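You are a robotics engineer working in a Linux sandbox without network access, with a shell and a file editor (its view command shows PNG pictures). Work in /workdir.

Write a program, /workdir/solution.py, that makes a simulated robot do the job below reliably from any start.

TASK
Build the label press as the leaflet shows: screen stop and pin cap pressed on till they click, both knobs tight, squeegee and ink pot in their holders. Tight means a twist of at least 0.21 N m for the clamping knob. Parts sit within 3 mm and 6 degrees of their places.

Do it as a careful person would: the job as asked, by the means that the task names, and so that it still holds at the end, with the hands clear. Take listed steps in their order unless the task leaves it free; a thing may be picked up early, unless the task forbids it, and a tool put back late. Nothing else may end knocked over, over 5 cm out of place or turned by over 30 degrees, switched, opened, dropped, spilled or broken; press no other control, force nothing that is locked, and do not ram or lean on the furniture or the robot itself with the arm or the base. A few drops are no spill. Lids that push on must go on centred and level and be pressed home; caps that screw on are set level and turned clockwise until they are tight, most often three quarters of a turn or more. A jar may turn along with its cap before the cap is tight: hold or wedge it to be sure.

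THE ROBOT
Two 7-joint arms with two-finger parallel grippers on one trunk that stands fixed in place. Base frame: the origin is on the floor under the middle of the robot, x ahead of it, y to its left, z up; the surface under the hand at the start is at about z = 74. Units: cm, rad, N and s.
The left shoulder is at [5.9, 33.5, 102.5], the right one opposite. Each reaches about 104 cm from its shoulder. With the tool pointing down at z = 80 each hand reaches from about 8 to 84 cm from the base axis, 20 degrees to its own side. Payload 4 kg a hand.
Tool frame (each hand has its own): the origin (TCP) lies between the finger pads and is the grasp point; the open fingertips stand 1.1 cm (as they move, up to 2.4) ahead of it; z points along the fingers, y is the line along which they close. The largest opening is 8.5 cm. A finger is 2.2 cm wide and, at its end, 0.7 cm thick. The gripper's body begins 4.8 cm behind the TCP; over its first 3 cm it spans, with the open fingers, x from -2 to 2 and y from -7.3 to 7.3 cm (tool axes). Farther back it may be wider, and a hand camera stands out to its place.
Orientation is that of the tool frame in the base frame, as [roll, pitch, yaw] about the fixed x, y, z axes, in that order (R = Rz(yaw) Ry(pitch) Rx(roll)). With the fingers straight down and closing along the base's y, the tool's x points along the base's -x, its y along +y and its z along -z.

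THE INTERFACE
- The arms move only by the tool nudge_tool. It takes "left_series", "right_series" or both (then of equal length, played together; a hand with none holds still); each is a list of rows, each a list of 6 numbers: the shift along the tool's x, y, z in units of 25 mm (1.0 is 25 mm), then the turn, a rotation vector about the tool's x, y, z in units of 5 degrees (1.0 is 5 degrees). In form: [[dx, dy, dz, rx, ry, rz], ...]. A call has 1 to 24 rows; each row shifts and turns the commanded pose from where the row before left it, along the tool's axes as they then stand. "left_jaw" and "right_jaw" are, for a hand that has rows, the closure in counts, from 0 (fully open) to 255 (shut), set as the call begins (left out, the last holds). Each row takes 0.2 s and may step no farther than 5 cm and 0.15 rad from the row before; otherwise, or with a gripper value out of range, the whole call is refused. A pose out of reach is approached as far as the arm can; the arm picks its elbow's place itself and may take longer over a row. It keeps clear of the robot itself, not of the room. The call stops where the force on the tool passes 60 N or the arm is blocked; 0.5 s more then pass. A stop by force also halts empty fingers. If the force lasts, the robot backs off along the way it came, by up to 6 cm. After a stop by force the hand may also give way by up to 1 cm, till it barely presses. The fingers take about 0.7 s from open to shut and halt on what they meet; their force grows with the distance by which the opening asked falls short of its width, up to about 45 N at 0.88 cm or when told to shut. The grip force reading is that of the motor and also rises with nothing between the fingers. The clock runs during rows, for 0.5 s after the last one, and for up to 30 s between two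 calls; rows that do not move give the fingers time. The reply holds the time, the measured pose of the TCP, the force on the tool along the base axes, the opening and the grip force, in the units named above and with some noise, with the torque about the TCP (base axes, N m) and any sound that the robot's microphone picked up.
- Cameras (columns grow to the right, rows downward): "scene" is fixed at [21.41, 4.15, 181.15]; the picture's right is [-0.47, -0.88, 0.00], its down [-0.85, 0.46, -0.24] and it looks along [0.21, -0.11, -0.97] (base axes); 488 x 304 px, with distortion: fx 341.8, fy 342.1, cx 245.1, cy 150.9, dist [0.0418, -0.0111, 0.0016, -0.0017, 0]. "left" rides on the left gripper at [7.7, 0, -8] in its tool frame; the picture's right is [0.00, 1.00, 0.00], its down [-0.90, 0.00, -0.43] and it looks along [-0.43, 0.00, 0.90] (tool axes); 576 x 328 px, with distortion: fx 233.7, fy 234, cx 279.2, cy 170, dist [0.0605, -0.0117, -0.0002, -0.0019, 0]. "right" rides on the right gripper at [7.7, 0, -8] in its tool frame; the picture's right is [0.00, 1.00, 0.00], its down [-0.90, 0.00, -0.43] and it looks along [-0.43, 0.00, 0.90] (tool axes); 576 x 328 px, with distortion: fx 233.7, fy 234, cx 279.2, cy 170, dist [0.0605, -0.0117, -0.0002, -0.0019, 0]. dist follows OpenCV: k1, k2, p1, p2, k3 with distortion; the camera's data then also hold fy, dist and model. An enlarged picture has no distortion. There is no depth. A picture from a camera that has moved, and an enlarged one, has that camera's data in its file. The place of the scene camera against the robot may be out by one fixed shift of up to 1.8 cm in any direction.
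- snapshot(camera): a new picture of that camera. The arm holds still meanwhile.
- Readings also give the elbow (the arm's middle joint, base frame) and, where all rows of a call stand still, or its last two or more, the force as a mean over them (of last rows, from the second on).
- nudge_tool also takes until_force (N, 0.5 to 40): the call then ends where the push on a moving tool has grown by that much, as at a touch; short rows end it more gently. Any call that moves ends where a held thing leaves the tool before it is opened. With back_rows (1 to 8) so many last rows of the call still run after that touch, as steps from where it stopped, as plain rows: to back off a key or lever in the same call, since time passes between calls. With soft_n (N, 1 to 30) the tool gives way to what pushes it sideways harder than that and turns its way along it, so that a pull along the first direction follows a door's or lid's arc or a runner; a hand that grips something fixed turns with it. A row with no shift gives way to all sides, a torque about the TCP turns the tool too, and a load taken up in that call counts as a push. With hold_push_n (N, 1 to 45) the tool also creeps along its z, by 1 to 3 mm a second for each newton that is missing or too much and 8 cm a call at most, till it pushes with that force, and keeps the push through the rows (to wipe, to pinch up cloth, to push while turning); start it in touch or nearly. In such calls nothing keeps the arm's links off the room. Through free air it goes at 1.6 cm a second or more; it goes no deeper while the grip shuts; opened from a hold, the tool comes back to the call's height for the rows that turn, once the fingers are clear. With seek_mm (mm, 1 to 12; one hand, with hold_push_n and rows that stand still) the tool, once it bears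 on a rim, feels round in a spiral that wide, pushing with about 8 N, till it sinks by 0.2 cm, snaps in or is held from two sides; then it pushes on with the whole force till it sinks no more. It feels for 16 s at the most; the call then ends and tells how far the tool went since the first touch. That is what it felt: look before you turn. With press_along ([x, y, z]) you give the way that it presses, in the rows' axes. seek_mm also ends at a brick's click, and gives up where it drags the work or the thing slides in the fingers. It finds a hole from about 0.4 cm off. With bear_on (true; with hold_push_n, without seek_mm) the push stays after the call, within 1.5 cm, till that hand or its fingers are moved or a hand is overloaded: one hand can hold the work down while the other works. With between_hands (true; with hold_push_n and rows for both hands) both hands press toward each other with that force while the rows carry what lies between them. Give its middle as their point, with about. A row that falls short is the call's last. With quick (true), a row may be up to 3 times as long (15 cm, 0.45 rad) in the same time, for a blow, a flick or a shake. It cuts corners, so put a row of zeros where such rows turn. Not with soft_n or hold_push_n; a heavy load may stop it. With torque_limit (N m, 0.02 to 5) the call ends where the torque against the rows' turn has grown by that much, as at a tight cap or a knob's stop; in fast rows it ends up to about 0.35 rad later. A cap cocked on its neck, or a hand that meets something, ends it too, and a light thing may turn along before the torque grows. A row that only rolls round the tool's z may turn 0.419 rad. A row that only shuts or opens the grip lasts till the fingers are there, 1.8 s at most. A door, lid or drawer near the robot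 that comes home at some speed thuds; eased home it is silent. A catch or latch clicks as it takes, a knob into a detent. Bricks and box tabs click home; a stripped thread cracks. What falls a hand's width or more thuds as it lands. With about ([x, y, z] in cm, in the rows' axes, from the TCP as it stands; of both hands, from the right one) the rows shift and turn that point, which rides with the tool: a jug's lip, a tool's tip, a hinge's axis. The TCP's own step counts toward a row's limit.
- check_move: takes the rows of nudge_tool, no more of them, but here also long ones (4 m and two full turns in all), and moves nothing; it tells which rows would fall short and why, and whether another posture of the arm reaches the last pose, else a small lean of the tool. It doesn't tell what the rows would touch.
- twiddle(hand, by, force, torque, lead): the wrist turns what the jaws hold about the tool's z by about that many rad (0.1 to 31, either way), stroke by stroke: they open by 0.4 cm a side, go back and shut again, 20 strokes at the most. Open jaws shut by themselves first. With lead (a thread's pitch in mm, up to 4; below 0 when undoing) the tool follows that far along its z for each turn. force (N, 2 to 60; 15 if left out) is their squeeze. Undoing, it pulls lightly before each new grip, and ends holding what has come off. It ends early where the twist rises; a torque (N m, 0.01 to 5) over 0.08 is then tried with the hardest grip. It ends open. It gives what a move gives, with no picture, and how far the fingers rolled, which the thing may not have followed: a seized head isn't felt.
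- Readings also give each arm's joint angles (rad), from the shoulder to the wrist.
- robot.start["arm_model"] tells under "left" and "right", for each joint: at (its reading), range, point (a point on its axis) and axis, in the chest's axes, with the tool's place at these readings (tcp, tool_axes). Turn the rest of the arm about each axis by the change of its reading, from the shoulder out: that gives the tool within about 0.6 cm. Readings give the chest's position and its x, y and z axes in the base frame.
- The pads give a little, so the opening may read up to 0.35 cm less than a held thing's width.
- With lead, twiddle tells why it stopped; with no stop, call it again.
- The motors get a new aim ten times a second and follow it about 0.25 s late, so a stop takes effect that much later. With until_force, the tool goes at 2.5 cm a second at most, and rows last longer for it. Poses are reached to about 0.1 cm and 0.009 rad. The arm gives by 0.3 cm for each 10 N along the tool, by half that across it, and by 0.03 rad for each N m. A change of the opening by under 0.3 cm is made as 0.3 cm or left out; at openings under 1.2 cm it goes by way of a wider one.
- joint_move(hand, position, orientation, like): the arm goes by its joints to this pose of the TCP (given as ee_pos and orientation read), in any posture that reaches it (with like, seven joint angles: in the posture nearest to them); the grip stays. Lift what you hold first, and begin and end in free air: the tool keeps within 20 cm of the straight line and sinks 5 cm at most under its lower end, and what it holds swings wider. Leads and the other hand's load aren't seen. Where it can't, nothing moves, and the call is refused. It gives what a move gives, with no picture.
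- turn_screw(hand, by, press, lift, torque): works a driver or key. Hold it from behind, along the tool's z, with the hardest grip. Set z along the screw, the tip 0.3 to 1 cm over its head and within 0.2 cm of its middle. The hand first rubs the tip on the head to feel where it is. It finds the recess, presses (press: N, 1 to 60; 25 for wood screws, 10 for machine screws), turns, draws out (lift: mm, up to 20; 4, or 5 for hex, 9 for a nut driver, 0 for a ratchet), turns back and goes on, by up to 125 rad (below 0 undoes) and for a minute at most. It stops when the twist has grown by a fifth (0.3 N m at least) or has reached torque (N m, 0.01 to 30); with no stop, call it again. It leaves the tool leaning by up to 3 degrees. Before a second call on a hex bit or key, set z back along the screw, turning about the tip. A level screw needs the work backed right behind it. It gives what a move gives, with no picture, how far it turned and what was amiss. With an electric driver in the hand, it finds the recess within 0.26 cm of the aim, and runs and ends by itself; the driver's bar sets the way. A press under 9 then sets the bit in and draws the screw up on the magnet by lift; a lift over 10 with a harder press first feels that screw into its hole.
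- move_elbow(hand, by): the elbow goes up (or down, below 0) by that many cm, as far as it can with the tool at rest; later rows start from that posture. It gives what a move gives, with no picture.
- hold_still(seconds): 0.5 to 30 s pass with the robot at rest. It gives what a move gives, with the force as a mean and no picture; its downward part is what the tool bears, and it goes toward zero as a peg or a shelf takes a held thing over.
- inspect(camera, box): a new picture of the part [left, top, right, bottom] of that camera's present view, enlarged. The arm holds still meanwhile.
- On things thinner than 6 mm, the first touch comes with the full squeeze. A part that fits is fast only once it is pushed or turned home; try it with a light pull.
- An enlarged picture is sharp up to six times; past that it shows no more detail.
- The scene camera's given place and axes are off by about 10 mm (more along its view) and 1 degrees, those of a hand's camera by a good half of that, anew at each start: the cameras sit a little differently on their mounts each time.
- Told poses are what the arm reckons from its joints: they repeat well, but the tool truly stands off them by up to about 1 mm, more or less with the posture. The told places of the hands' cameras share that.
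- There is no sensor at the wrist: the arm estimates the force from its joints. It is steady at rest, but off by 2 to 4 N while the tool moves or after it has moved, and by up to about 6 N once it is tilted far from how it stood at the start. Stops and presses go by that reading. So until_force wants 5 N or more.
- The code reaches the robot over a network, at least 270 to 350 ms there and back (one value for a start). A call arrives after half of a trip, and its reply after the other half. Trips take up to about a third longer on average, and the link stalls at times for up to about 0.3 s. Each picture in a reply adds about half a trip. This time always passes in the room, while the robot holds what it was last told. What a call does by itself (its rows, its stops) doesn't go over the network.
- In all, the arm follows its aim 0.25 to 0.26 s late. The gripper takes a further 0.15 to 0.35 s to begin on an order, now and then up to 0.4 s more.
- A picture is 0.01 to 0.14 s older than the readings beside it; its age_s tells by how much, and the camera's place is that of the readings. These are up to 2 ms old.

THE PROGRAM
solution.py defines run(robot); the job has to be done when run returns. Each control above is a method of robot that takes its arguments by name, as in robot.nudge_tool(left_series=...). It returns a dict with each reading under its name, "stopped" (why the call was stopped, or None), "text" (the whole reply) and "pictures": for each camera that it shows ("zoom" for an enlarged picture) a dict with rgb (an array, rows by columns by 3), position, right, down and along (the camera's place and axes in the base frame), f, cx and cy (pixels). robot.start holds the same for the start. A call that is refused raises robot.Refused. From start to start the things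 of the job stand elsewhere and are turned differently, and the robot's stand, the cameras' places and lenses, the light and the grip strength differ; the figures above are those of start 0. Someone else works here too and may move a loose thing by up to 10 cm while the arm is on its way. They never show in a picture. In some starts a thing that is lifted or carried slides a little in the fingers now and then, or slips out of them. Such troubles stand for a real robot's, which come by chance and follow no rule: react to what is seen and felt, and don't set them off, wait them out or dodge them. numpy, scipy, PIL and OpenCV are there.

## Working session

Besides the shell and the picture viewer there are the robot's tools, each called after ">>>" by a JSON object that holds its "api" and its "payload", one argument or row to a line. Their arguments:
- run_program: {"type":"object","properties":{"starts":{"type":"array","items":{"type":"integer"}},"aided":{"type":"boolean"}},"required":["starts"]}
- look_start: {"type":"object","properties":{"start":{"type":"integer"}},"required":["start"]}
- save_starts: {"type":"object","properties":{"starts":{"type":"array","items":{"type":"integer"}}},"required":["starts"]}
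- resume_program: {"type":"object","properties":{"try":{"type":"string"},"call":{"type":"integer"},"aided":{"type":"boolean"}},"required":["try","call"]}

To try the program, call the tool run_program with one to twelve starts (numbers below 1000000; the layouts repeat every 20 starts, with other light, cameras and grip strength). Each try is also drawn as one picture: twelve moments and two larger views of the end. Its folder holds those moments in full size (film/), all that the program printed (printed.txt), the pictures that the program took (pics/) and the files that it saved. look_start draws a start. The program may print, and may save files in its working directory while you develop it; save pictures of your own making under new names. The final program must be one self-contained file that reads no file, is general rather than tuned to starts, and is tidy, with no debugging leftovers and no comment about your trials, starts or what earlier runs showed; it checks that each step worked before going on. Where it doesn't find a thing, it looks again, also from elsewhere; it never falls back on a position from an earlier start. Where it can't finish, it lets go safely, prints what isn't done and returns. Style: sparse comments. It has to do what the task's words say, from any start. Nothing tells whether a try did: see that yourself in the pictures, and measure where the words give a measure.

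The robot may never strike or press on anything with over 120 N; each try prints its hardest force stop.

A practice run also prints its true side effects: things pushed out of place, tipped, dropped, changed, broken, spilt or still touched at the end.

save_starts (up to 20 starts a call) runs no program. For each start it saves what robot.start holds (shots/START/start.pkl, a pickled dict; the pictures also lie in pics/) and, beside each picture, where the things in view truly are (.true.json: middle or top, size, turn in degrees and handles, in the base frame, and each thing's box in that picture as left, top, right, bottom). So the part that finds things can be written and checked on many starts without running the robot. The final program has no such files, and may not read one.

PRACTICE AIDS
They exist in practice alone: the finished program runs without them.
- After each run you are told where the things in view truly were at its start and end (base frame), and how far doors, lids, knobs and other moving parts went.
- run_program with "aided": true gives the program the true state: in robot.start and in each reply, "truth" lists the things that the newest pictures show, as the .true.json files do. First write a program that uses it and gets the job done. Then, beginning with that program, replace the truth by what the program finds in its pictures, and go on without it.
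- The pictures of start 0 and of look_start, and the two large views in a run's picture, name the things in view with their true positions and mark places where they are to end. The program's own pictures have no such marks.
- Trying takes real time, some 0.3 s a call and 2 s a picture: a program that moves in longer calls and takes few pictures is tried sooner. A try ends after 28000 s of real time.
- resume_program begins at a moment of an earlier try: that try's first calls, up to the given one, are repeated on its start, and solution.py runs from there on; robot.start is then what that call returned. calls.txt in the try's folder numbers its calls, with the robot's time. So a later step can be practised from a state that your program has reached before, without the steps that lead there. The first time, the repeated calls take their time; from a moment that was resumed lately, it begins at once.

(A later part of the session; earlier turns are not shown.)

```bash
cd /workdir && cat src/h_job.py | tail -n +331
```

```text
        if self.snaps <= snaps and not self.holds_fast(hand, seat):
            raise Trouble("the screen stop does not click")
        self.release(hand, seat)
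        return hand

    def slide_base(self, way, by):
        """Takes the base by its pillar and slides it along."""
        tools = [self.base.T @ frame((0, 6.4, 3.2 + fingertip(6)), rot(Z * yaw) @ DOWN) for yaw in (math.pi / 2, -math.pi / 2)]
        hand = self.stand_over(tools, 8)
        tool = min(tools, key=lambda T: norm(gap(T, hand.T)[3:]))
        self.register(hand, [hand.picture()])
        hand.check(hand.line(tool, 1.5, until_force=9))
        hand.set_jaw(0)
        hand.line(shifted(tool, way * (by + GIVE)), 0.3, rest=3)
        hand.line(shifted(hand.T, -way * GIVE), 0.5)
        hand.set_jaw(OPEN)
        self.move_base(shifted(self.base.T, way * (gap(tool, hand.T)[:3] @ way)))
        hand.line(shifted(hand.T, Z * 8), 2)
        self.find_base_again()

    def pin_has_room(self, by):
        """Whether the pin could be put in, were the base so much farther along the pin's way."""
        pin, sketch = self.seat(PIN), copy.copy(self)
        sketch.things = [self.base, *(Thing(seat.kind, self.goal(seat)) for seat in self.seats if seat.kind in (BLOCK, HEAD)),
                         *(Thing(LEAFLET, shifted(leaflet.T, -self.way(pin) * by)) for leaflet in self.loose(LEAFLET))]
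        planner = Planner(sketch, Thing(PIN, self.goal(pin)))
        return any(planner.options(hand, self.approach(pin), 0.7, 0.02)[0].min() < 3 for hand in self.hands_toward(-self.way(pin)))

    def clear_way(self):
        """Slides the bare base along, should the leaflet stand where the pin has to set out."""
        for spare in (0.5, 0.3, 0.2):
            by = next((by for by in np.arange(0, 9, 0.25) if self.pin_has_room(by - spare)), 0)
            note("clear way", by)  #dev
            if not by:
                return
            self.slide_base(self.way(self.seat(PIN)), by + 0.3)

    def fit_pin(self, seat):
        way, hand = self.way(seat), self.present(seat)
        helper = self.other(hand)
        self.insert(hand, seat, helper if self.watch(helper, self.goal(seat)[:3, 3] - way * 4, way) else None, 12)
        self.park(helper)
        self.release(hand, seat)
        return hand

    def squeeze(self, hands, way, by, **options):
        """Moves the two hands toward each other, the first along the way, each by so much."""
        n = max(1, round(abs(by) / 0.05)) if by > 0 else 3
        rows = [[[*(sign * way @ hand.T[:3, :3] * by / n / 2.5).tolist(), 0, 0, 0]] * n for hand, sign in zip(hands, (1, -1))]
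        self.call("nudge_tool", **{f"{hand.name}_series": series for hand, series in zip(hands, rows)}, **options)
        for hand in hands:
            hand.reckon([])
        return np.mean([-sign * way @ hand.reading("force") for hand, sign in zip(hands, (1, -1))])

    def fit_cap(self, seat):
        """The other hand backs the pin while the cap is pressed on."""
        way, hand = self.way(seat), self.present(seat)
        backer, snaps = self.other(hand), self.snaps
        self.poke(backer, self.end_of(self.seat(PIN)), -way, False)
        backing = shifted(backer.T, -way * 1.95)
        backer.line(backing, 0.25, until_force=7)
        try:
            self.insert(hand, seat)
            force = self.squeeze((hand, backer), way, 0)
            for _ in range(7):
                if self.snaps <= snaps and force < 36:
                    force = self.squeeze((hand, backer), way, 0.4)
                    note("squeeze", round(force, 1))  #dev
            self.short(hand, seat)  #dev
            for _ in range(4):
                if force > 4:
                    force = self.squeeze((hand, backer), way, -0.035 * force)
                    note("ease", round(force, 1))  #dev
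            if self.snaps <= snaps and not self.holds_fast(hand, seat):
                raise Trouble("the pin cap does not click")
            self.release(hand, seat)
            backer.line(backing, 0.25, until_force=10)
        except Trouble:
            if hand.held:
                self.draw_back(hand, seat)
                hand.grip = hand.grip @ END_FOR_END  # it may have been offered with its closed end
            raise
        finally:
            backer.line(shifted(backer.T, way * 2.5), 1.0)
        self.park(backer)
        return hand

    def fit_screen(self, seat):
        hand = self.present(seat)
        self.insert(hand, seat)
        square = self.base.T @ seat.place
        square[2, 3] = (hand.T @ hand.grip)[2, 3]
        hand.push(square @ inv(hand.grip), 7)
        self.release(hand, seat)
        return hand

    def fit_knob(self, seat):
        hand = self.present(seat)
        self.insert(hand, seat, force=6)
        self.twiddle(hand, 6)
        self.release(hand, seat)
        return hand

    def twiddle(self, hand, angle):
        reply = self.call("twiddle", hand=hand.name, by=angle, torque=0.35, lead=0.8)
        hand.reckon([])
        return reply

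    def stand_over(self, tools, rise):
        """Brings a hand to the easiest of these poses, but so much higher."""
        for hand in sorted(self.hands, key=lambda hand: (hand.parked, norm((tools[0][:3, 3] - hand.arm.shoulder)[:2]))):
            costs = np.array([0 if hand.parked else 0.2 * norm(gap(hand.T, T)[3:]) for T in tools])
            if self.view_from(hand, [shifted(T, Z * rise) for T in tools], costs, ahead=-Z * rise):
                return hand
        raise Trouble("neither hand can get over the press")

    def is_tight(self, hand):
        """Whether the knob between the open fingers withstands a twist well over the one that counts as tight."""
        for limit, turn in ((0.45, 0.3), (0.3, 0.6)):
            hand.set_jaw(0)
            if hand.opening < 2.2:
                raise Trouble("the knob is not between the fingers")
            stopped = hand.play([[0, 0, 0, 0, 0, turn]] * round(3.6 / turn), torque_limit=limit)["stopped"]
            hand.set_jaw(4.6)
            if "torque" in str(stopped):
                return True
        return False

    def tighten(self, seat):
        grasps = [frame((0, 0, 3.6), rot(Z * yaw) @ DOWN) for yaw in np.radians(range(0, 360, 15))]
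        hand = self.stand_over([self.goal(seat) @ G for G in grasps], 5)
        grasp = min(grasps, key=lambda G: norm(gap(self.goal(seat) @ G, hand.T)[3:]))
        self.look(hand, seat, self.part(HEAD).corners)
        tool, rolled = self.goal(seat) @ grasp, 0
        hand.check(hand.line(shifted(tool, Z * 2.5), jaw=4.8, rest=2))
        hand.check(hand.line(tool, 1.0, until_force=12))
        for _ in range(7):
            reply = self.twiddle(hand, 16)
            rolled += reply.get("fingers rolled", 12)
            lap = max((0, 1), key=lambda lap: hand.roll_room(swing(hand.T, tool, lap)))
            hand.check(hand.line(tool, 1.0, 4.6, lap=lap, until_force=12))
            if (reply["stopped"] or rolled > 45) and self.is_tight(hand):
                hand.line(shifted(hand.T, Z * HOVER), 2.5)
                return hand
        raise Trouble("the knob does not get tight")

    def square_up(self, seat):
        """The hinge and the studs have play. A pinch on the screen's side, where that belongs, brings it to the middle."""
        place, screen = self.base.T @ seat.place, seat.thing
        grasps = [frame((x, y, 0.45 + fingertip(1.6)), rot(Z * yaw) @ DOWN)
                  for x in (5.2, -5.2) for y in (-0.5, -3) for yaw in (math.pi / 2, -math.pi / 2)]
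        planner, lead = Planner(self, screen), 0.0
        grasps = [G for G in grasps if planner.room(place @ G, 3.0, 0.2)]
        for attempt, within in enumerate(((0.12, 0.13), (0.15, 0.16), (0.18, 0.2), (0.28, 0.35))):
            hand = self.stand_over([place @ G for G in grasps], 9)
            views = self.look(hand, seat, screen.corners, 0.5)
            fit = settle(screen.shape, place, views, np.array([0.3, 0.3, 0.05, 0.02, 0.01, 0.05]), (span(0.7), span(0.3), [0]),
                         self.bodies([screen]), turns=[spin(Z * a) for a in span(0.06, 0.015)])
            off = (inv(place) @ fit.T)[:2, 3]
            note("square", gap(np.eye(4), inv(place) @ fit.T).round(3), round(fit.support, 2), round(fit.count))  #dev
            if fit.support > 0.25:
                screen.T = nudged(place, gap(place, fit.T) * (1, 1, 0, 0, 0, 1))
            if fit.support < 0.25 or (abs(off) < within).all():
                return
            if attempt < 3:
                lead = np.clip(lead - off[0] * (0.7 if attempt else 0.2), -0.3, 0.3)
                tool = place @ frame((lead, 0, 0)) @ min(grasps, key=lambda G: norm(gap(shifted(place @ G, Z * 9), hand.T)))
                hand.check(hand.line(shifted(tool, Z * 2.5), jaw=3.4, rest=2))
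                hand.check(hand.line(tool, 1.0, until_force=9))
                hand.set_jaw(0)
                hand.line(shifted(tool, place[:3, 1] * np.clip(-1.3 * off[1], -0.35, 0.35)), 0.1)
                hand.set_jaw(3.0)
                hand.line(shifted(hand.T, Z * 4), 2)
        raise Trouble("the screen stays off its middle")

    def fit(self, seat):
        steps = {STOP: self.fit_stop, PIN: self.fit_pin, CAP: self.fit_cap, SCREEN: self.fit_screen, KNOB: self.fit_knob}
        if seat.thing is None:
            self.confirm(seat, steps.get(seat.kind, self.fit_plain)(seat))
        elif seat.kind is not KNOB:
            self.confirm(seat)
        if seat.kind in (PIN, CAP):
            self.centre_pin()
        if seat.kind is SCREEN:
            self.square_up(seat)
        if seat.kind is KNOB:
            self.confirm(seat, self.tighten(seat))
            if all(other.done for other in self.seats if other.kind is KNOB and other is not seat):
                self.square_up(self.seat(SCREEN))
                self.centre_pin()

    def recover(self, trouble):
        """Empties the hands. A sort of part that has failed twice is looked at anew, as it may have been mistaken."""
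        plan, self.tried = self.tried, None
        for hand in self.hands:
            self.unload(hand)
        if plan:
            self.shun(plan)
            kind = plan.key[0]
            self.failures.append((kind, plan.hand))
            for thing in self.loose(kind) if self.failures.count((kind, plan.hand)) > 1 else ():
                self.forget(thing, True)
        if isinstance(trouble, Shifted):
            self.find_base_again()

    def persist(self, step, *arguments):
        """Tries a step till it works, clearing up between the tries."""
        trouble = None
        for _ in range(7):
            checkpoint(self)  #dev
            try:
                if trouble:
                    self.recover(trouble)
                self.tried = None
                return step(*arguments)
            except Lost:
                raise
            except (Trouble, self.robot.Refused, ValueError, IndexError, np.linalg.LinAlgError, cv2.error) as new:
                print(new)
                note(_tb.format_exc()) if not isinstance(new, Trouble) else None  #dev
                trouble = new
        raise trouble

    def build(self):
        if not self.surveyed:
            self.persist(self.survey)
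            self.persist(self.clear_way)
        for seat in self.seats:
            if not seat.done:
                if seat.kind is SCREEN and self.upset:
                    self.persist(self.fit, self.seat(PLATEN))  # whatever fell may have knocked it off
                self.persist(self.fit, seat)
                seat.done = True

    def stand_clear(self):
        for step, hand in itertools.product((self.unload, self.park), self.hands):
            try:
                step(hand)
            except (Trouble, self.robot.Refused) as trouble:
                print(trouble)


def run(robot):
    job = Job(robot)
    try:
        job.build()
    except Exception as trouble:
        print("Stopping:", trouble)
        note(_tb.format_exc())  #dev
    job.stand_clear()
    left = [seat.kind.name for seat in job.seats if not seat.done]
    print("Not done: " + ", ".join(left) if left else "The press is built.")
```

```bash
cd /workdir && cp solution.py /tmp/final_040.py && rm -rf /tmp/src_040 && cp -r src /tmp/src_040 && md5sum solution.py && df -h /workdir | tail -1
```

```text
568f5da4ccdc058d2524456cda46fdd6  solution.py
/dev/vda        252G   18G   64G  22% /
```

>>> {"api": "run_program", "payload": {
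  "starts": [704,709,710,711,715,718,719,700,707,712,716,717],
  "aided": false
}}

```text
start 704: the program ran to its end; ended at 1439 s after 715 calls; force stops 0; side effects: none; picture: runs/040_start704/film.png
truly, at the start (base frame, cm): press base middle [44.1, -18.8, 77.3], turned -92.0 degrees; platen post middle [32.8, 16.5, 76.0], turned -30.0 degrees; label platen middle [34.9, 2.0, 75.0], turned -94.0 degrees; hinge block middle [69.3, 2.6, 77.7], turned -30.0 degrees; hinge block middle [63.2, -23.2, 77.7], turned 74.0 degrees; press head middle [65.3, -47.3, 75.7], turned 41.0 degrees; hinge pin middle [61.4, 8.4, 76.4], turned 0.0 degrees; printing screen middle [43.9, -60.1, 74.7], turned -14.0 degrees; clamp bar middle [46.8, 15.6, 74.5], turned -135.0 degrees; squeegee middle [36.6, 24.3, 74.9], turned -74.0 degrees; white ink pot middle [60.3, 22.2, 76.0], turned -3.0 degrees; pin cap middle [63.9, -37.3, 75.0], turned 125.0 degrees; screen stop middle [49.3, 1.3, 74.9], turned -160.0 degrees; clamping knob middle [34.6, -37.0, 75.1], turned 30.0 degrees; clamping knob middle [53.4, -44.3, 75.1], turned 73.0 degrees; leaflet middle [84.2, -21.2, 87.3], turned -96.0 degrees
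truly, at the end (base frame, cm): press base middle [44.1, -18.8, 77.3], turned -92.0 degrees; hinge block middle [54.3, -24.6, 78.4], turned -92.0 degrees; hinge block middle [54.7, -13.8, 78.4], turned -92.0 degrees; press head middle [52.5, -19.3, 80.9], turned -92.0 degrees; hinge pin middle [54.5, -18.9, 80.4], turned -2.0 degrees; printing screen middle [42.5, -18.8, 80.7], turned -92.0 degrees; clamp bar middle [51.1, -19.1, 80.9], turned -92.0 degrees; squeegee middle [39.4, -9.4, 77.9], turned 88.0 degrees; white ink pot middle [38.8, -27.5, 76.7], turned 44.0 degrees; pin cap middle [54.3, -26.6, 80.5], turned 179.0 degrees; clamping knob middle [51.2, -16.2, 82.6], turned -32.0 degrees; clamping knob middle [51.0, -22.2, 82.6], turned -38.0 degrees
The press is built.

start 709: the program ran to its end; ended at 1399 s after 713 calls; force stops 0; side effects: none; picture: runs/040_start709/film.png
truly, at the start (base frame, cm): press base middle [37.5, -21.0, 77.3], turned -90.0 degrees; platen post middle [19.9, -30.7, 76.0], turned -5.0 degrees; label platen middle [27.1, 22.9, 75.0], turned 95.0 degrees; hinge block middle [28.5, 1.0, 77.7], turned -8.0 degrees; hinge block middle [57.0, -24.2, 77.7], turned -27.0 degrees; press head middle [60.2, -47.3, 75.7], turned 11.0 degrees; hinge pin middle [51.4, 8.4, 76.4], turned 0.0 degrees; printing screen middle [40.7, -56.6, 74.7], turned -24.0 degrees; clamp bar middle [25.4, 12.5, 74.5], turned -22.0 degrees; squeegee middle [40.3, 24.2, 74.9], turned -103.0 degrees; white ink pot middle [55.0, 21.6, 76.0], turned 118.0 degrees; pin cap middle [47.9, -38.6, 75.0], turned 106.0 degrees; screen stop middle [36.3, 15.1, 74.9], turned -55.0 degrees; clamping knob middle [55.0, -38.9, 75.1],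 turned 29.0 degrees; clamping knob middle [31.7, -38.2, 75.1], turned 83.0 degrees; leaflet middle [72.3, -18.9, 87.3], turned -88.0 degrees
truly, at the end (base frame, cm): press base middle [37.5, -21.0, 77.3], turned -90.0 degrees; platen post middle [34.3, -21.0, 76.7], turned 90.0 degrees; hinge block middle [48.0, -15.7, 78.4], turned 90.0 degrees; hinge block middle [48.0, -26.4, 78.4], turned 90.0 degrees; press head middle [46.0, -21.1, 80.9], turned -91.0 degrees; hinge pin middle [48.0, -20.7, 80.4], turned -1.0 degrees; printing screen middle [35.9, -21.0, 80.7], turned -91.0 degrees; clamp bar middle [44.5, -21.0, 80.9], turned 89.0 degrees; squeegee middle [32.5, -11.7, 77.9], turned 90.0 degrees; white ink pot middle [32.4, -30.0, 76.7], turned 139.0 degrees; pin cap middle [47.9, -28.4, 80.4], turned 180.0 degrees; clamping knob middle [44.6, -18.1, 82.6], turned 112.0 degrees; clamping knob middle [44.5, -24.1, 82.6], turned 109.0 degrees
The press is built.

start 710: the program ran to its end; ended at 1510 s after 782 calls; force stops 0; side effects: none; picture: runs/040_start710/film.png
truly, at the start (base frame, cm): press base middle [39.0, -28.1, 77.3], turned -89.0 degrees; platen post middle [49.8, 9.4, 76.0], turned -101.0 degrees; label platen middle [41.1, -4.0, 75.0], turned -117.0 degrees; hinge block middle [59.1, -35.7, 77.7], turned -27.0 degrees; hinge block middle [57.2, -44.9, 77.7], turned 82.0 degrees; press head middle [55.6, -63.2, 75.7], turned 74.0 degrees; hinge pin middle [51.4, -1.6, 76.4], turned 0.0 degrees; printing screen middle [31.9, -67.1, 74.7], turned 16.0 degrees; clamp bar middle [21.5, -16.8, 74.5], turned 98.0 degrees; squeegee middle [39.3, 8.2, 74.9], turned -61.0 degrees; white ink pot middle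 [21.9, -7.0, 76.0], turned 134.0 degrees; pin cap middle [45.3, -47.7, 75.0], turned 76.0 degrees; screen stop middle [26.3, 7.4, 74.9], turned 144.0 degrees; clamping knob middle [35.5, -48.4, 75.1], turned 62.0 degrees; clamping knob middle [24.8, -49.4, 75.1], turned 57.0 degrees; leaflet middle [74.6, -24.6, 87.3], turned -93.0 degrees
truly, at the end (base frame, cm): press base middle [39.0, -28.1, 77.3], turned -89.0 degrees; platen post middle [35.9, -28.1, 76.7], turned 1.0 degrees; label platen middle [35.9, -28.1, 78.7], turned 90.0 degrees; hinge block middle [49.5, -33.4, 78.4], turned 90.0 degrees; hinge block middle [49.5, -22.6, 78.4], turned 90.0 degrees; press head middle [47.5, -27.9, 80.9], turned -90.0 degrees; hinge pin middle [49.5, -27.5, 80.4], turned -180.0 degrees; printing screen middle [37.5, -28.1, 80.7], turned -90.0 degrees; clamp bar middle [46.1, -27.9, 80.9], turned -89.0 degrees; squeegee middle [33.9, -18.9, 77.9], turned 91.0 degrees; white ink pot middle [34.1, -37.0, 76.7], turned 55.0 degrees; pin cap middle [49.5, -35.3, 80.4], turned -180.0 degrees; screen stop middle [28.3, -28.2, 77.4], turned 32.0 degrees; clamping knob middle [46.1, -30.9, 82.6], turned 34.0 degrees; clamping knob middle [46.1, -24.9, 82.6], turned 38.0 degrees
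The press is built.

start 711: the program ran to its end; ended at 1855 s after 961 calls; force stops 0; side effects: none; picture: runs/040_start711/film.png
truly, at the start (base frame, cm): press base middle [45.5, -18.7, 77.3], turned -86.0 degrees; platen post middle [35.3, 2.4, 76.0], turned -176.0 degrees; label platen middle [37.1, 25.1, 75.0], turned -91.0 degrees; hinge block middle [48.8, -2.3, 77.7], turned 111.0 degrees; hinge block middle [64.3, -31.4, 77.7], turned -155.0 degrees; press head middle [65.2, -51.9, 75.7], turned 125.0 degrees; hinge pin middle [61.4, 13.4, 76.4], turned 0.0 degrees; printing screen middle [46.3, -46.6, 74.7], turned -90.0 degrees; clamp bar middle [76.1, 7.2, 74.5], turned -34.0 degrees; squeegee middle [58.9, 30.9, 74.9], turned -108.0 degrees; white ink pot middle [37.2, 10.1, 76.0], turned -127.0 degrees; pin cap middle [64.4, -25.4, 75.0], turned 92.0 degrees; screen stop middle [65.7, -9.4, 74.9], turned 153.0 degrees; clamping knob middle [43.4, -35.0, 75.1], turned 90.0 degrees; clamping knob middle [32.5, -50.2, 75.1], turned -111.0 degrees; leaflet middle [81.5, -23.2, 87.3], turned -88.0 degrees
truly, at the end (base frame, cm): press base middle [45.5, -18.6, 77.3], turned -86.0 degrees; platen post middle [42.3, -18.9, 76.7], turned -175.0 degrees; label platen middle [42.3, -18.9, 78.7], turned 95.0 degrees; hinge block middle [55.6, -12.5, 78.4], turned 95.0 degrees; hinge block middle [56.4, -23.2, 78.4], turned 95.0 degrees; press head middle [54.1, -18.0, 80.9], turned -86.0 degrees; hinge pin middle [56.0, -17.5, 80.4], turned 4.0 degrees; printing screen middle [44.0, -18.7, 80.7], turned -86.0 degrees; clamp bar middle [52.6, -18.1, 80.9], turned 93.0 degrees; squeegee middle [39.8, -9.7, 77.9],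 turned 95.0 degrees; white ink pot middle [41.2, -27.9, 76.7], turned -18.0 degrees; pin cap middle [56.5, -25.2, 80.4], turned -176.0 degrees; screen stop middle [34.9, -19.5, 77.4], turned -84.0 degrees; clamping knob middle [52.8, -21.1, 82.6], turned 40.0 degrees; clamping knob middle [52.4, -15.1, 82.6], turned -23.0 degrees
the screen stop slipped out of the fingers
the pin cap lies otherwise than was thought
the pin cap does not click
the pin cap lies otherwise than was thought
the fingers missed the knob
the ink pot slipped out of the fingers
The press is built.

start 715: the program ran to its end; ended at 1591 s after 828 calls; force stops 0; side effects: none; picture: runs/040_start715/film.png
truly, at the start (base frame, cm): press base middle [39.5, -22.2, 77.3], turned -91.0 degrees; platen post middle [29.6, 19.9, 76.0], turned -86.0 degrees; label platen middle [39.7, 12.5, 75.0], turned -97.0 degrees; hinge block middle [46.1, -2.1, 77.7], turned -120.0 degrees; hinge block middle [59.5, -21.9, 77.7], turned 167.0 degrees; press head middle [74.9, -40.7, 75.7], turned -46.0 degrees; hinge pin middle [56.4, 8.4, 76.4], turned 0.0 degrees; printing screen middle [36.5, -51.5, 74.7], turned 180.0 degrees; clamp bar middle [61.6, -13.8, 74.5], turned 72.0 degrees; squeegee middle [56.1, 21.5, 74.9], turned -88.0 degrees; white ink pot middle [37.4, 4.3, 76.0], turned 113.0 degrees; pin cap middle [50.5, -39.0, 75.0], turned 82.0 degrees; screen stop middle [32.3, -5.1, 74.9], turned -154.0 degrees; clamping knob middle [50.8, -58.6, 75.1], turned -11.0 degrees; clamping knob middle [42.8, -38.1, 75.1], turned -115.0 degrees; leaflet middle [78.0, -8.9, 87.3], turned -84.0 degrees
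truly, at the end (base frame, cm): press base middle [39.5, -22.2, 77.3], turned -91.0 degrees; platen post middle [36.3, -22.1, 76.7], turned -1.0 degrees; label platen middle [36.3, -22.1, 78.7], turned -91.0 degrees; hinge block middle [50.0, -17.0, 78.4], turned 89.0 degrees; hinge block middle [49.9, -27.7, 78.4], turned 89.0 degrees; press head middle [48.0, -22.4, 80.9], turned -91.0 degrees; hinge pin middle [50.0, -22.0, 80.4], turned 180.0 degrees; printing screen middle [37.9, -22.2, 80.7], turned -91.0 degrees; clamp bar middle [46.5, -22.3, 80.9], turned -91.0 degrees; squeegee middle [34.6, -12.8, 77.9], turned 90.0 degrees; white ink pot middle [34.4, -31.1, 76.7], turned 2.0 degrees; pin cap middle [49.9, -29.9, 80.4], turned 178.0 degrees; screen stop middle [28.8, -22.0, 77.4], turned 31.0 degrees; clamping knob middle [46.5, -25.4, 82.6], turned 34.0 degrees; clamping knob middle [46.6, -19.4, 82.6], turned 37.0 degrees
the platen post slipped out of the fingers
the platen post lies otherwise than was thought
The press is built.

start 718: the program ran to its end; ended at 1890 s after 942 calls; force stops 0; side effects: none; picture: runs/040_start718/film.png
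truly, at the start (base frame, cm): press base middle [44.5, -20.8, 77.3], turned -89.0 degrees; platen post middle [28.1, -1.1, 76.0], turned 111.0 degrees; label platen middle [26.4, 6.6, 75.0], turned -77.0 degrees; hinge block middle [24.4, 15.4, 77.7], turned 30.0 degrees; hinge block middle [32.7, -36.9, 77.7], turned -76.0 degrees; press head middle [63.3, -49.3, 75.7], turned -93.0 degrees; hinge pin middle [51.4, 8.4, 76.4], turned 0.0 degrees; printing screen middle [39.9, -60.4, 74.7], turned -54.0 degrees; clamp bar middle [42.7, 13.7, 74.5], turned 131.0 degrees; squeegee middle [41.6, 24.1, 74.9], turned -97.0 degrees; white ink pot middle [54.4, 25.0, 76.0], turned 8.0 degrees; pin cap middle [35.8, -41.3, 75.0], turned 61.0 degrees; screen stop middle [25.1, -7.6, 74.9], turned 153.0 degrees; clamping knob middle [20.2, -37.6, 75.1], turned 153.0 degrees; clamping knob middle [54.9, -37.9, 75.1], turned -13.0 degrees; leaflet middle [74.7, -20.0, 87.3], turned -91.0 degrees
truly, at the end (base frame, cm): press base middle [44.5, -20.8, 77.3], turned -89.0 degrees; hinge block middle [55.0, -15.4, 78.4], turned 91.0 degrees; hinge block middle [55.0, -26.1, 78.4], turned -89.0 degrees; press head middle [53.0, -20.8, 80.9], turned -90.0 degrees; hinge pin middle [55.0, -20.4, 80.4], turned -4.0 degrees; printing screen middle [43.0, -20.9, 80.7], turned -90.0 degrees; clamp bar middle [51.6, -20.9, 80.9], turned -90.0 degrees; squeegee middle [39.3, -11.6, 77.9], turned 90.0 degrees; white ink pot middle [39.6, -29.7, 76.7], turned 67.0 degrees; pin cap middle [55.0, -28.1, 80.5], turned -178.0 degrees; clamping knob middle [51.6, -23.9, 82.6], turned -104.0 degrees; clamping knob middle [51.5, -17.9, 82.6], turned 108.0 degrees
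the fingers missed the screen stop
The press is built.

start 719: the program ran to its end; ended at 1535 s after 757 calls; force stops 0; side effects: none; picture: runs/040_start719/film.png
truly, at the start (base frame, cm): press base middle [37.7, -17.4, 77.3], turned -96.0 degrees; platen post middle [27.8, 22.2, 76.0], turned 90.0 degrees; label platen middle [24.9, 11.4, 75.0], turned -22.0 degrees; hinge block middle [54.7, -34.6, 77.7], turned 110.0 degrees; hinge block middle [35.2, -33.5, 77.7], turned -7.0 degrees; press head middle [62.2, -51.7, 75.7], turned 45.0 degrees; hinge pin middle [51.4, 13.4, 76.4], turned 0.0 degrees; printing screen middle [32.3, -56.3, 74.7], turned -117.0 degrees; clamp bar middle [44.0, 5.8, 74.5], turned 178.0 degrees; squeegee middle [44.6, 31.6, 74.9], turned -99.0 degrees; white ink pot middle [29.4, 30.4, 76.0], turned -164.0 degrees; pin cap middle [48.0, -37.3, 75.0], turned 77.0 degrees; screen stop middle [44.8, 22.4, 74.9], turned 0.0 degrees; clamping knob middle [38.7, -39.7, 75.1], turned 77.0 degrees; clamping knob middle [25.4, -34.5, 75.1], turned -69.0 degrees; leaflet middle [69.8, -17.9, 87.3], turned -89.0 degrees
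truly, at the end (base frame, cm): press base middle [37.7, -17.4, 77.3], turned -96.0 degrees; hinge block middle [47.5, -23.8, 78.4], turned -96.0 degrees; hinge block middle [48.7, -13.2, 78.4], turned -97.0 degrees; press head middle [46.1, -18.4, 80.9], turned -96.0 degrees; hinge pin middle [48.1, -18.1, 80.4], turned -5.0 degrees; printing screen middle [36.2, -17.1, 80.7], turned -97.0 degrees; clamp bar middle [44.7, -18.2, 80.9], turned 83.0 degrees; squeegee middle [33.7, -7.5, 77.9], turned 84.0 degrees; white ink pot middle [31.7, -25.7, 76.7], turned 83.0 degrees; pin cap middle [47.3, -25.8, 80.4], turned 173.0 degrees; screen stop middle [27.1, -16.2, 77.4], turned 78.0 degrees; clamping knob middle [45.0, -15.2, 82.6], turned 23.0 degrees; clamping knob middle [44.4, -21.2, 82.6], turned -39.0 degrees
the squeegee slipped out of the fingers
The press is built.

start 700: the program ran to its end; ended at 1575 s after 819 calls; force stops 0; side effects: none; picture: runs/040_start700/film.png
truly, at the start (base frame, cm): press base middle [50.4, -18.0, 77.3], turned -96.0 degrees; platen post middle [39.2, -1.1, 76.0], turned -30.0 degrees; label platen middle [45.2, 11.7, 75.0], turned -50.0 degrees; hinge block middle [69.6, -2.4, 77.7], turned 156.0 degrees; hinge block middle [59.1, -2.1, 77.7], turned 116.0 degrees; press head middle [65.3, -43.9, 75.7], turned 162.0 degrees; hinge pin middle [66.4, 13.3, 76.4], turned 0.0 degrees; printing screen middle [47.0, -48.9, 74.7], turned 84.0 degrees; clamp bar middle [44.3, 34.5, 74.5], turned 97.0 degrees; squeegee middle [48.7, 22.8, 74.9], turned -97.0 degrees; white ink pot middle [61.5, 31.0, 76.0], turned -6.0 degrees; pin cap middle [68.9, -23.2, 75.0], turned 97.0 degrees; screen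 stop middle [56.8, 9.4, 74.9], turned -2.0 degrees; clamping knob middle [40.8, -36.2, 75.1], turned -54.0 degrees; clamping knob middle [76.4, -33.0, 75.1], turned 169.0 degrees; leaflet middle [85.3, -3.2, 87.3], turned -96.0 degrees
truly, at the end (base frame, cm): press base middle [50.4, -18.0, 77.3], turned -96.0 degrees; label platen middle [47.3, -17.7, 78.7], turned 84.0 degrees; hinge block middle [60.3, -24.5, 78.4], turned -96.0 degrees; hinge block middle [61.5, -13.8, 78.4], turned -96.0 degrees; press head middle [58.9, -19.0, 80.9], turned -96.0 degrees; hinge pin middle [60.9, -18.8, 80.4], turned -6.0 degrees; printing screen middle [48.9, -17.8, 80.7], turned -96.0 degrees; clamp bar middle [57.4, -18.8, 80.9], turned 84.0 degrees; squeegee middle [46.5, -8.3, 77.9], turned 84.0 degrees; white ink pot middle [44.5, -26.3, 76.7], turned -16.0 degrees; pin cap middle [60.0, -26.4, 80.4], turned 173.0 degrees; screen stop middle [39.8, -16.9, 77.4], turned 123.0 degrees; clamping knob middle [57.7, -15.9, 82.6], turned -179.0 degrees; clamping knob middle [57.1, -21.8, 82.6], turned -111.0 degrees
The press is built.

start 707: the program ran to its end; ended at 1385 s after 696 calls; force stops 0; side effects: none; picture: runs/040_start707/film.png
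truly, at the start (base frame, cm): press base middle [42.3, -18.0, 77.3], turned -97.0 degrees; platen post middle [33.6, -0.9, 76.0], turned -16.0 degrees; label platen middle [32.0, 8.7, 75.0], turned 150.0 degrees; hinge block middle [45.1, 20.3, 77.7], turned 134.0 degrees; hinge block middle [68.2, -47.4, 77.7], turned -60.0 degrees; press head middle [58.8, -40.2, 75.7], turned 17.0 degrees; hinge pin middle [56.4, 13.4, 76.4], turned 0.0 degrees; printing screen middle [41.7, -58.4, 74.7], turned 122.0 degrees; clamp bar middle [29.2, 31.3, 74.5], turned 50.0 degrees; squeegee middle [41.4, 33.5, 74.9], turned -83.0 degrees; white ink pot middle [33.2, 20.3, 76.0], turned 10.0 degrees; pin cap middle [49.3, -38.5, 75.0], turned 121.0 degrees; screen stop middle [47.2, 5.5, 74.9], turned 93.0 degrees; clamping knob middle [38.3, -36.2, 75.1], turned -17.0 degrees; leaflet middle [79.1, -14.2, 87.3], turned -93.0 degrees
truly, at the end (base frame, cm): press base middle [42.3, -18.0, 77.3], turned -97.0 degrees; label platen middle [39.1, -17.7, 78.7], turned -97.0 degrees; hinge block middle [53.4, -13.9, 78.4], turned -97.0 degrees; hinge block middle [52.1, -24.6, 78.4], turned -97.0 degrees; press head middle [50.8, -19.1, 80.9], turned -97.0 degrees; hinge pin middle [52.7, -18.9, 80.4], turned 176.0 degrees; printing screen middle [40.7, -17.8, 80.7], turned -97.0 degrees; clamp bar middle [49.3, -19.0, 80.9], turned -97.0 degrees; squeegee middle [38.4, -8.2, 77.9], turned 83.0 degrees; white ink pot middle [36.3, -26.2, 76.7], turned -177.0 degrees; pin cap middle [51.8, -26.6, 80.4], turned 174.0 degrees; screen stop middle [31.7, -16.8, 77.4], turned 36.0 degrees; clamping knob middle [49.7, -16.0, 82.6], turned -111.0 degrees; clamping knob middle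 [49.0, -21.9, 82.6], turned 34.0 degrees
The press is built.

start 712: the program ran to its end; ended at 1669 s after 812 calls; force stops 0; side effects: none; picture: runs/040_start712/film.png
truly, at the start (base frame, cm): press base middle [44.6, -16.5, 77.3], turned -171.0 degrees; platen post middle [44.8, 11.7, 76.0], turned 64.0 degrees; label platen middle [49.1, 28.8, 75.0], turned 17.0 degrees; hinge block middle [52.1, 1.6, 77.7], turned 35.0 degrees; hinge block middle [30.1, -35.0, 77.7], turned 108.0 degrees; press head middle [54.0, -48.1, 75.7], turned 120.0 degrees; hinge pin middle [51.4, 13.4, 76.4], turned 0.0 degrees; printing screen middle [31.8, -60.8, 74.7], turned -159.0 degrees; clamp bar middle [23.3, 36.2, 74.5], turned 178.0 degrees; squeegee middle [33.8, 31.9, 74.9], turned -70.0 degrees; white ink pot middle [34.1, 21.8, 76.0], turned -58.0 degrees; pin cap middle [50.8, -35.0, 75.0], turned 75.0 degrees; screen stop middle [33.5, 38.7, 74.9], turned -172.0 degrees; clamping knob middle [56.6, -36.9, 75.1], turned 91.0 degrees; clamping knob middle [27.5, -21.0, 75.1], turned 80.0 degrees; leaflet middle [73.6, -6.9, 87.3], turned -89.0 degrees
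truly, at the end (base frame, cm): press base middle [41.7, -16.6, 77.3], turned -173.0 degrees; hinge block middle [48.4, -26.4, 78.4], turned 7.0 degrees; hinge block middle [37.7, -27.7, 78.4], turned -173.0 degrees; press head middle [42.7, -25.1, 80.9], turned -173.0 degrees; hinge pin middle [43.4, -27.0, 80.4], turned -83.0 degrees; printing screen middle [41.5, -15.1, 80.7], turned -173.0 degrees; clamp bar middle [42.6, -23.7, 80.9], turned -173.0 degrees; squeegee middle [50.3, -10.5, 77.9], turned -173.0 degrees; white ink pot middle [32.3, -12.8, 76.7], turned -5.0 degrees; pin cap middle [35.7, -28.0, 80.5], turned -83.0 degrees; clamping knob middle [39.5, -24.0, 82.6], turned 102.0 degrees; clamping knob middle [45.5, -23.3, 82.6], turned -111.0 degrees
The press is built.

start 716: the program ran to its end; ended at 1438 s after 724 calls; force stops 0; side effects: none; picture: runs/040_start716/film.png
truly, at the start (base frame, cm): press base middle [42.5, -21.0, 77.3], turned -90.0 degrees; platen post middle [33.0, -4.5, 76.0], turned 89.0 degrees; label platen middle [32.2, 4.4, 75.0], turned 25.0 degrees; hinge block middle [50.3, 2.3, 77.7], turned 141.0 degrees; hinge block middle [57.9, -53.7, 77.7], turned -106.0 degrees; press head middle [32.1, -48.1, 75.7], turned -157.0 degrees; hinge pin middle [56.4, 8.4, 76.4], turned 0.0 degrees; printing screen middle [40.6, -60.9, 74.7], turned 87.0 degrees; clamp bar middle [63.7, -11.4, 74.5], turned -110.0 degrees; squeegee middle [40.3, 23.4, 74.9], turned -98.0 degrees; white ink pot middle [49.8, 17.8, 76.0], turned -5.0 degrees; pin cap middle [52.5, -38.3, 75.0], turned 102.0 degrees; screen stop middle [31.2, 25.5, 74.9], turned 72.0 degrees; clamping knob middle [26.3, -25.7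, 75.1], turned -171.0 degrees; clamping knob middle [53.0, -45.7, 75.1], turned 73.0 degrees
truly, at the end (base frame, cm): press base middle [42.5, -21.0, 77.3], turned -90.0 degrees; hinge block middle [53.0, -15.7, 78.4], turned 90.0 degrees; hinge block middle [53.0, -26.5, 78.4], turned -90.0 degrees; press head middle [51.0, -21.2, 80.9], turned -91.0 degrees; hinge pin middle [53.0, -20.8, 80.5], turned -1.0 degrees; printing screen middle [41.0, -20.9, 80.7], turned -91.0 degrees; clamp bar middle [49.5, -21.2, 80.9], turned 89.0 degrees; squeegee middle [37.5, -11.8, 77.9], turned 90.0 degrees; white ink pot middle [37.6, -29.9, 76.7], turned 131.0 degrees; pin cap middle [53.0, -28.5, 80.5], turned -3.0 degrees; clamping knob middle [49.5, -24.2, 82.6], turned -107.0 degrees; clamping knob middle [49.6, -18.2, 82.6], turned -176.0 degrees
The press is built.

start 717: the program ran to its end; ended at 1566 s after 838 calls; force stops 0; side effects: none; picture: runs/040_start717/film.png
truly, at the start (base frame, cm): press base middle [41.0, -13.4, 77.3], turned -89.0 degrees; platen post middle [58.8, 5.1, 76.0], turned -113.0 degrees; label platen middle [36.6, 22.7, 75.0], turned 13.0 degrees; hinge block middle [29.3, 8.1, 77.7], turned -169.0 degrees; hinge block middle [58.8, -1.5, 77.7], turned 39.0 degrees; press head middle [57.5, -36.8, 75.7], turned -10.0 degrees; hinge pin middle [56.4, 18.4, 76.4], turned 0.0 degrees; printing screen middle [38.6, -52.2, 74.7], turned 26.0 degrees; clamp bar middle [47.1, 23.4, 74.5], turned -28.0 degrees; squeegee middle [47.9, 33.5, 74.9], turned -94.0 degrees; white ink pot middle [33.8, 33.4, 76.0], turned -80.0 degrees; pin cap middle [58.4, -25.8, 75.0], turned 58.0 degrees; screen stop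 middle [58.6, 30.4, 74.9], turned 15.0 degrees; clamping knob middle [37.1, -31.8, 75.1], turned -154.0 degrees; clamping knob middle [45.3, -35.8, 75.1], turned -132.0 degrees; leaflet middle [75.1, -2.5, 87.3], turned -86.0 degrees
truly, at the end (base frame, cm): press base middle [41.0, -13.4, 77.3], turned -89.0 degrees; platen post middle [37.8, -13.5, 76.7], turned -89.0 degrees; label platen middle [37.8, -13.5, 78.7], turned -89.0 degrees; hinge block middle [51.4, -8.0, 78.4], turned 91.0 degrees; hinge block middle [51.5, -18.7, 78.4], turned -89.0 degrees; press head middle [49.5, -13.4, 80.9], turned -90.0 degrees; hinge pin middle [51.5, -13.0, 80.5], turned 0.0 degrees; printing screen middle [39.4, -13.5, 80.7], turned -90.0 degrees; clamp bar middle [48.0, -13.4, 80.9], turned 89.0 degrees; squeegee middle [35.8, -4.2, 77.9], turned 91.0 degrees; white ink pot middle [36.1, -22.5, 76.7], turned 121.0 degrees; pin cap middle [51.5, -20.7, 80.5], turned 0.0 degrees; screen stop middle [30.3, -13.6, 77.4], turned -62.0 degrees; clamping knob middle [48.0, -10.4, 82.6], turned -172.0 degrees; clamping knob middle [48.1, -16.4, 82.6], turned -33.0 degrees
the hinge block slipped out of the fingers
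the pin cap lies otherwise than was thought
the ink pot slipped out of the fingers
The press is built.
```

```bash
cd /workdir && cat /tmp/meas.py && head -3 /tmp/end037.txt && ls runs/040_start704 | head -20
```

```text
import sys,numpy as np
sys.path.insert(0,'/workdir'); import solution as S
N={'stop':S.STOP,'post':S.POST,'platen':S.PLATEN,'block':S.BLOCK,'head':S.HEAD,'pin':S.PIN,'cap':S.CAP,'screen':S.SCREEN,'bar':S.BAR,'knob':S.KNOB,'pot':S.POT,'squeegee':S.SQUEEGEE}
for l in open(sys.argv[1]):
    st,rest=l.split(' ',1); P=[(p.split()[0],np.array(p.split()[1:],float)) for p in rest.split(';')]
    b=P[0][1]; R=S.rot(S.Z*np.radians(b[3]+90)); out=[]; wa=0
    for n,v in P[1:]:
        q=(v[:3]-b[:3])@R; q=np.array([-q[1],q[0],q[2]+3.3])
        d=min((q-S.apply(s.place,s.kind.shape.mid) for s in S.seats() if s.kind is N[n]),key=np.linalg.norm)
        out.append((np.linalg.norm(d),n,d))
        if n not in('stop','knob','pot'): wa=max(wa,abs((v[3]-b[3]+45)%90-45))
    out.sort(key=lambda o:-o[0])
    print(st,'; '.join('%s %.2f %s'%(n,e,d.round(2)) for e,n,d in out[:2]),'| turn',wa,'| unlisted',[k for k in N if k not in dict(P)])
504 base 44.1 -18.8 77.3 -92;block 54.3 -24.6 78.4 88;block 54.7 -13.8 78.4 -92;head 52.5 -19.3 80.9 -92;pin 54.5 -18.9 80.4 -3;screen 42.4 -18.9 80.7 -92;bar 51.0 -19.2 80.9 -91;squeegee 39.3 -9.4 77.9 88;pot 38.7 -27.6 76.7 0;cap 54.3 -26.6 80.5 -2;knob 51.0 -22.2 82.6 0;knob 51.2 -16.2 82.6 0
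509 base 37.5 -21.0 77.3 -90;post 34.3 -21.0 76.7 90;block 48.0 -15.7 78.4 -90;block 48.0 -26.5 78.4 -90;head 46.0 -21.2 80.9 -91;pin 48.0 -20.8 80.5 0;screen 36.0 -21.1 80.7 -91;bar 44.6 -21.1 80.9 89;squeegee 32.5 -11.7 77.9 90;pot 32.5 -30.0 76.7 0;cap 48.0 -28.5 80.5 -179;stop 26.8 -21.0 77.4 0;knob 44.5 -24.2 82.6 0;knob 44.6 -18.2 82.6 0
510 base 39.0 -28.1 77.3 -89;post 35.8 -28.1 76.7 91;platen 35.8 -28.2 78.7 91;block 49.5 -22.6 78.4 -89;block 49.6 -33.3 78.4 91;head 47.5 -27.9 80.9 -89;pin 49.5 -27.5 80.4 -179;screen 37.5 -28.1 80.7 -89;bar 46.1 -27.9 80.9 91;squeegee 33.9 -18.9 77.9 91;pot 34.1 -37.1 76.7 0;cap 49.6 -35.3 80.4 -179;stop 28.3 -28.2 77.4 0;knob 46.1 -30.9 82.6 0;knob 46.0 -24.9 82.6 0
calls.txt
film
film.png
pics
printed.txt
solution.py
```

```bash
cd /workdir && cat > /tmp/end040.txt <<'EOF'
704 base 44.1 -18.8 77.3 -92;block 54.3 -24.6 78.4 -92;block 54.7 -13.8 78.4 -92;head 52.5 -19.3 80.9 -92;pin 54.5 -18.9 80.4 -2;screen 42.5 -18.8 80.7 -92;bar 51.1 -19.1 80.9 -92;squeegee 39.4 -9.4 77.9 88;pot 38.8 -27.5 76.7 44;cap 54.3 -26.6 80.5 179;knob 51.2 -16.2 82.6 0;knob 51.0 -22.2 82.6 0
709 base 37.5 -21.0 77.3 -90;post 34.3 -21.0 76.7 90;block 48.0 -15.7 78.4 90;block 48.0 -26.4 78.4 90;head 46.0 -21.1 80.9 -91;pin 48.0 -20.7 80.4 -1;screen 35.9 -21.0 80.7 -91;bar 44.5 -21.0 80.9 89;squeegee 32.5 -11.7 77.9 90;pot 32.4 -30.0 76.7 0;cap 47.9 -28.4 80.4 180;knob 44.6 -18.1 82.6 0;knob 44.5 -24.1 82.6 0
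710 base 39.0 -28.1 77.3 -89;post 35.9 -28.1 76.7 1;platen 35.9 -28.1 78.7 90;block 49.5 -33.4 78.4 90;block 49.5 -22.6 78.4 90;head 47.5 -27.9 80.9 -90;pin 49.5 -27.5 80.4 -180;screen 37.5 -28.1 80.7 -90;bar 46.1 -27.9 80.9 -89;squeegee 33.9 -18.9 77.9 91;pot 34.1 -37.0 76.7 0;cap 49.5 -35.3 80.4 -180;stop 28.3 -28.2 77.4 0;knob 46.1 -30.9 82.6 0;knob 46.1 -24.9 82.6 0
711 base 45.5 -18.6 77.3 -86;post 42.3 -18.9 76.7 -175;platen 42.3 -18.9 78.7 95;block 55.6 -12.5 78.4 95;block 56.4 -23.2 78.4 95;head 54.1 -18.0 80.9 -86;pin 56.0 -17.5 80.4 4;screen 44.0 -18.7 80.7 -86;bar 52.6 -18.1 80.9 93;squeegee 39.8 -9.7 77.9 95;pot 41.2 -27.9 76.7 0;cap 56.5 -25.2 80.4 -176;stop 34.9 -19.5 77.4 0;knob 52.8 -21.1 82.6 0;knob 52.4 -15.1 82.6 0
715 base 39.5 -22.2 77.3 -91;post 36.3 -22.1 76.7 -1;platen 36.3 -22.1 78.7 -91;block 50.0 -17.0 78.4 89;block 49.9 -27.7 78.4 89;head 48.0 -22.4 80.9 -91;pin 50.0 -22.0 80.4 180;screen 37.9 -22.2 80.7 -91;bar 46.5 -22.3 80.9 -91;squeegee 34.6 -12.8 77.9 90;pot 34.4 -31.1 76.7 0;cap 49.9 -29.9 80.4 178;stop 28.8 -22.0 77.4 0;knob 46.5 -25.4 82.6 0;knob 46.6 -19.4 82.6 0
718 base 44.5 -20.8 77.3 -89;block 55.0 -15.4 78.4 91;block 55.0 -26.1 78.4 -89;head 53.0 -20.8 80.9 -90;pin 55.0 -20.4 80.4 -4;screen 43.0 -20.9 80.7 -90;bar 51.6 -20.9 80.9 -90;squeegee 39.3 -11.6 77.9 90;pot 39.6 -29.7 76.7 0;cap 55.0 -28.1 80.5 -178;knob 51.6 -23.9 82.6 0;knob 51.5 -17.9 82.6 0
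719 base 37.7 -17.4 77.3 -96;block 47.5 -23.8 78.4 -96;block 48.7 -13.2 78.4 -97;head 46.1 -18.4 80.9 -96;pin 48.1 -18.1 80.4 -5;screen 36.2 -17.1 80.7 -97;bar 44.7 -18.2 80.9 83;squeegee 33.7 -7.5 77.9 84;pot 31.7 -25.7 76.7 0;cap 47.3 -25.8 80.4 173;stop 27.1 -16.2 77.4 0;knob 45.0 -15.2 82.6 0;knob 44.4 -21.2 82.6 0
700 base 50.4 -18.0 77.3 -96;platen 47.3 -17.7 78.7 84;block 60.3 -24.5 78.4 -96;block 61.5 -13.8 78.4 -96;head 58.9 -19.0 80.9 -96;pin 60.9 -18.8 80.4 -6;screen 48.9 -17.8 80.7 -96;bar 57.4 -18.8 80.9 84;squeegee 46.5 -8.3 77.9 84;pot 44.5 -26.3 76.7 0;cap 60.0 -26.4 80.4 173;stop 39.8 -16.9 77.4 0;knob 57.7 -15.9 82.6 0;knob 57.1 -21.8 82.6 0
707 base 42.3 -18.0 77.3 -97;platen 39.1 -17.7 78.7 -97;block 53.4 -13.9 78.4 -97;block 52.1 -24.6 78.4 -97;head 50.8 -19.1 80.9 -97;pin 52.7 -18.9 80.4 176;screen 40.7 -17.8 80.7 -97;bar 49.3 -19.0 80.9 -97;squeegee 38.4 -8.2 77.9 83;pot 36.3 -26.2 76.7 0;cap 51.8 -26.6 80.4 174;stop 31.7 -16.8 77.4 0;knob 49.7 -16.0 82.6 0;knob 49.0 -21.9 82.6 0
712 base 41.7 -16.6 77.3 -173;block 48.4 -26.4 78.4 7;block 37.7 -27.7 78.4 -173;head 42.7 -25.1 80.9 -173;pin 43.4 -27.0 80.4 -83;screen 41.5 -15.1 80.7 -173;bar 42.6 -23.7 80.9 -173;squeegee 50.3 -10.5 77.9 -173;pot 32.3 -12.8 76.7 0;cap 35.7 -28.0 80.5 -83;knob 39.5 -24.0 82.6 0;knob 45.5 -23.3 82.6 0
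716 base 42.5 -21.0 77.3 -90;block 53.0 -15.7 78.4 90;block 53.0 -26.5 78.4 -90;head 51.0 -21.2 80.9 -91;pin 53.0 -20.8 80.5 -1;screen 41.0 -20.9 80.7 -91;bar 49.5 -21.2 80.9 89;squeegee 37.5 -11.8 77.9 90;pot 37.6 -29.9 76.7 0;cap 53.0 -28.5 80.5 -3;knob 49.5 -24.2 82.6 0;knob 49.6 -18.2 82.6 0
717 base 41.0 -13.4 77.3 -89;post 37.8 -13.5 76.7 -89;platen 37.8 -13.5 78.7 -89;block 51.4 -8.0 78.4 91;block 51.5 -18.7 78.4 -89;head 49.5 -13.4 80.9 -90;pin 51.5 -13.0 80.5 0;screen 39.4 -13.5 80.7 -90;bar 48.0 -13.4 80.9 89;squeegee 35.8 -4.2 77.9 91;pot 36.1 -22.5 76.7 0;cap 51.5 -20.7 80.5 0;stop 30.3 -13.6 77.4 0;knob 48.0 -10.4 82.6 0;knob 48.1 -16.4 82.6 0
EOF
python3 /tmp/meas.py /tmp/end040.txt; for s in 704 709 710 711 715 718 719 700 707 712 716 717; do echo -n "$s: "; grep -ci "click" runs/040_start$s/calls.txt; done; sed -n 1,4p runs/040_start711/calls.txt | cut -c1-300; cmp solution.py runs/040_start704/solution.py && echo same
```

```text
704 head 0.26 [ 0.21 -0.15 -0.06]; pin 0.23 [ 0.07 -0.1  -0.2 ] | turn 1.0 | unlisted ['stop', 'post', 'platen']
709 cap 0.23 [ 0.05 -0.1  -0.2 ]; pin 0.20 [ 0.03  0.   -0.2 ] | turn 1.0 | unlisted ['stop', 'platen']
710 knob 0.27 [-0.16  0.15 -0.15]; cap 0.24 [ 0.03 -0.13 -0.2 ] | turn 1.0 | unlisted []
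711 knob 0.22 [-0.1   0.13 -0.15]; pin 0.21 [-0.03  0.05 -0.2 ] | turn 1.0 | unlisted []
715 cap 0.26 [ 0.17  0.03 -0.2 ]; pin 0.21 [-0.05 -0.01 -0.2 ] | turn 1.0 | unlisted []
718 bar 0.29 [ 0.22  0.1  -0.15]; pin 0.23 [ 0.11  0.01 -0.2 ] | turn 5.0 | unlisted ['stop', 'post', 'platen']
719 pin 0.23 [-0.06 -0.08 -0.2 ]; cap 0.21 [ 0.   -0.07 -0.2 ] | turn 1.0 | unlisted ['post', 'platen']
700 cap 0.21 [ 0.   -0.07 -0.2 ]; pin 0.20 [ 0.03  0.03 -0.2 ] | turn 1.0 | unlisted ['post']
707 bar 0.22 [ 0.14  0.07 -0.15]; pin 0.22 [-0.04 -0.07 -0.2 ] | turn 3.0 | unlisted ['post']
712 pin 0.22 [-0.09  0.03 -0.2 ]; bar 0.22 [-0.03  0.16 -0.15] | turn 0 | unlisted ['stop', 'post', 'platen']
716 bar 0.25 [ 0.2   0.   -0.15]; head 0.22 [ 0.2  -0.06 -0.06] | turn 3.0 | unlisted ['stop', 'post', 'platen']
717 cap 0.21 [ 0.13 -0.13 -0.1 ]; bar 0.19 [ 0.12 -0.   -0.15] | turn 2.0 | unlisted []
704: 0
709: 0
710: 0
711: 0
715: 0
718: 0
719: 0
700: 0
707: 0
712: 0
716: 0
717: 0
1 8.0 s joint_move
2 8.4 s check_move
3 9.5 s nudge_tool
4 9.9 s check_move
same
```

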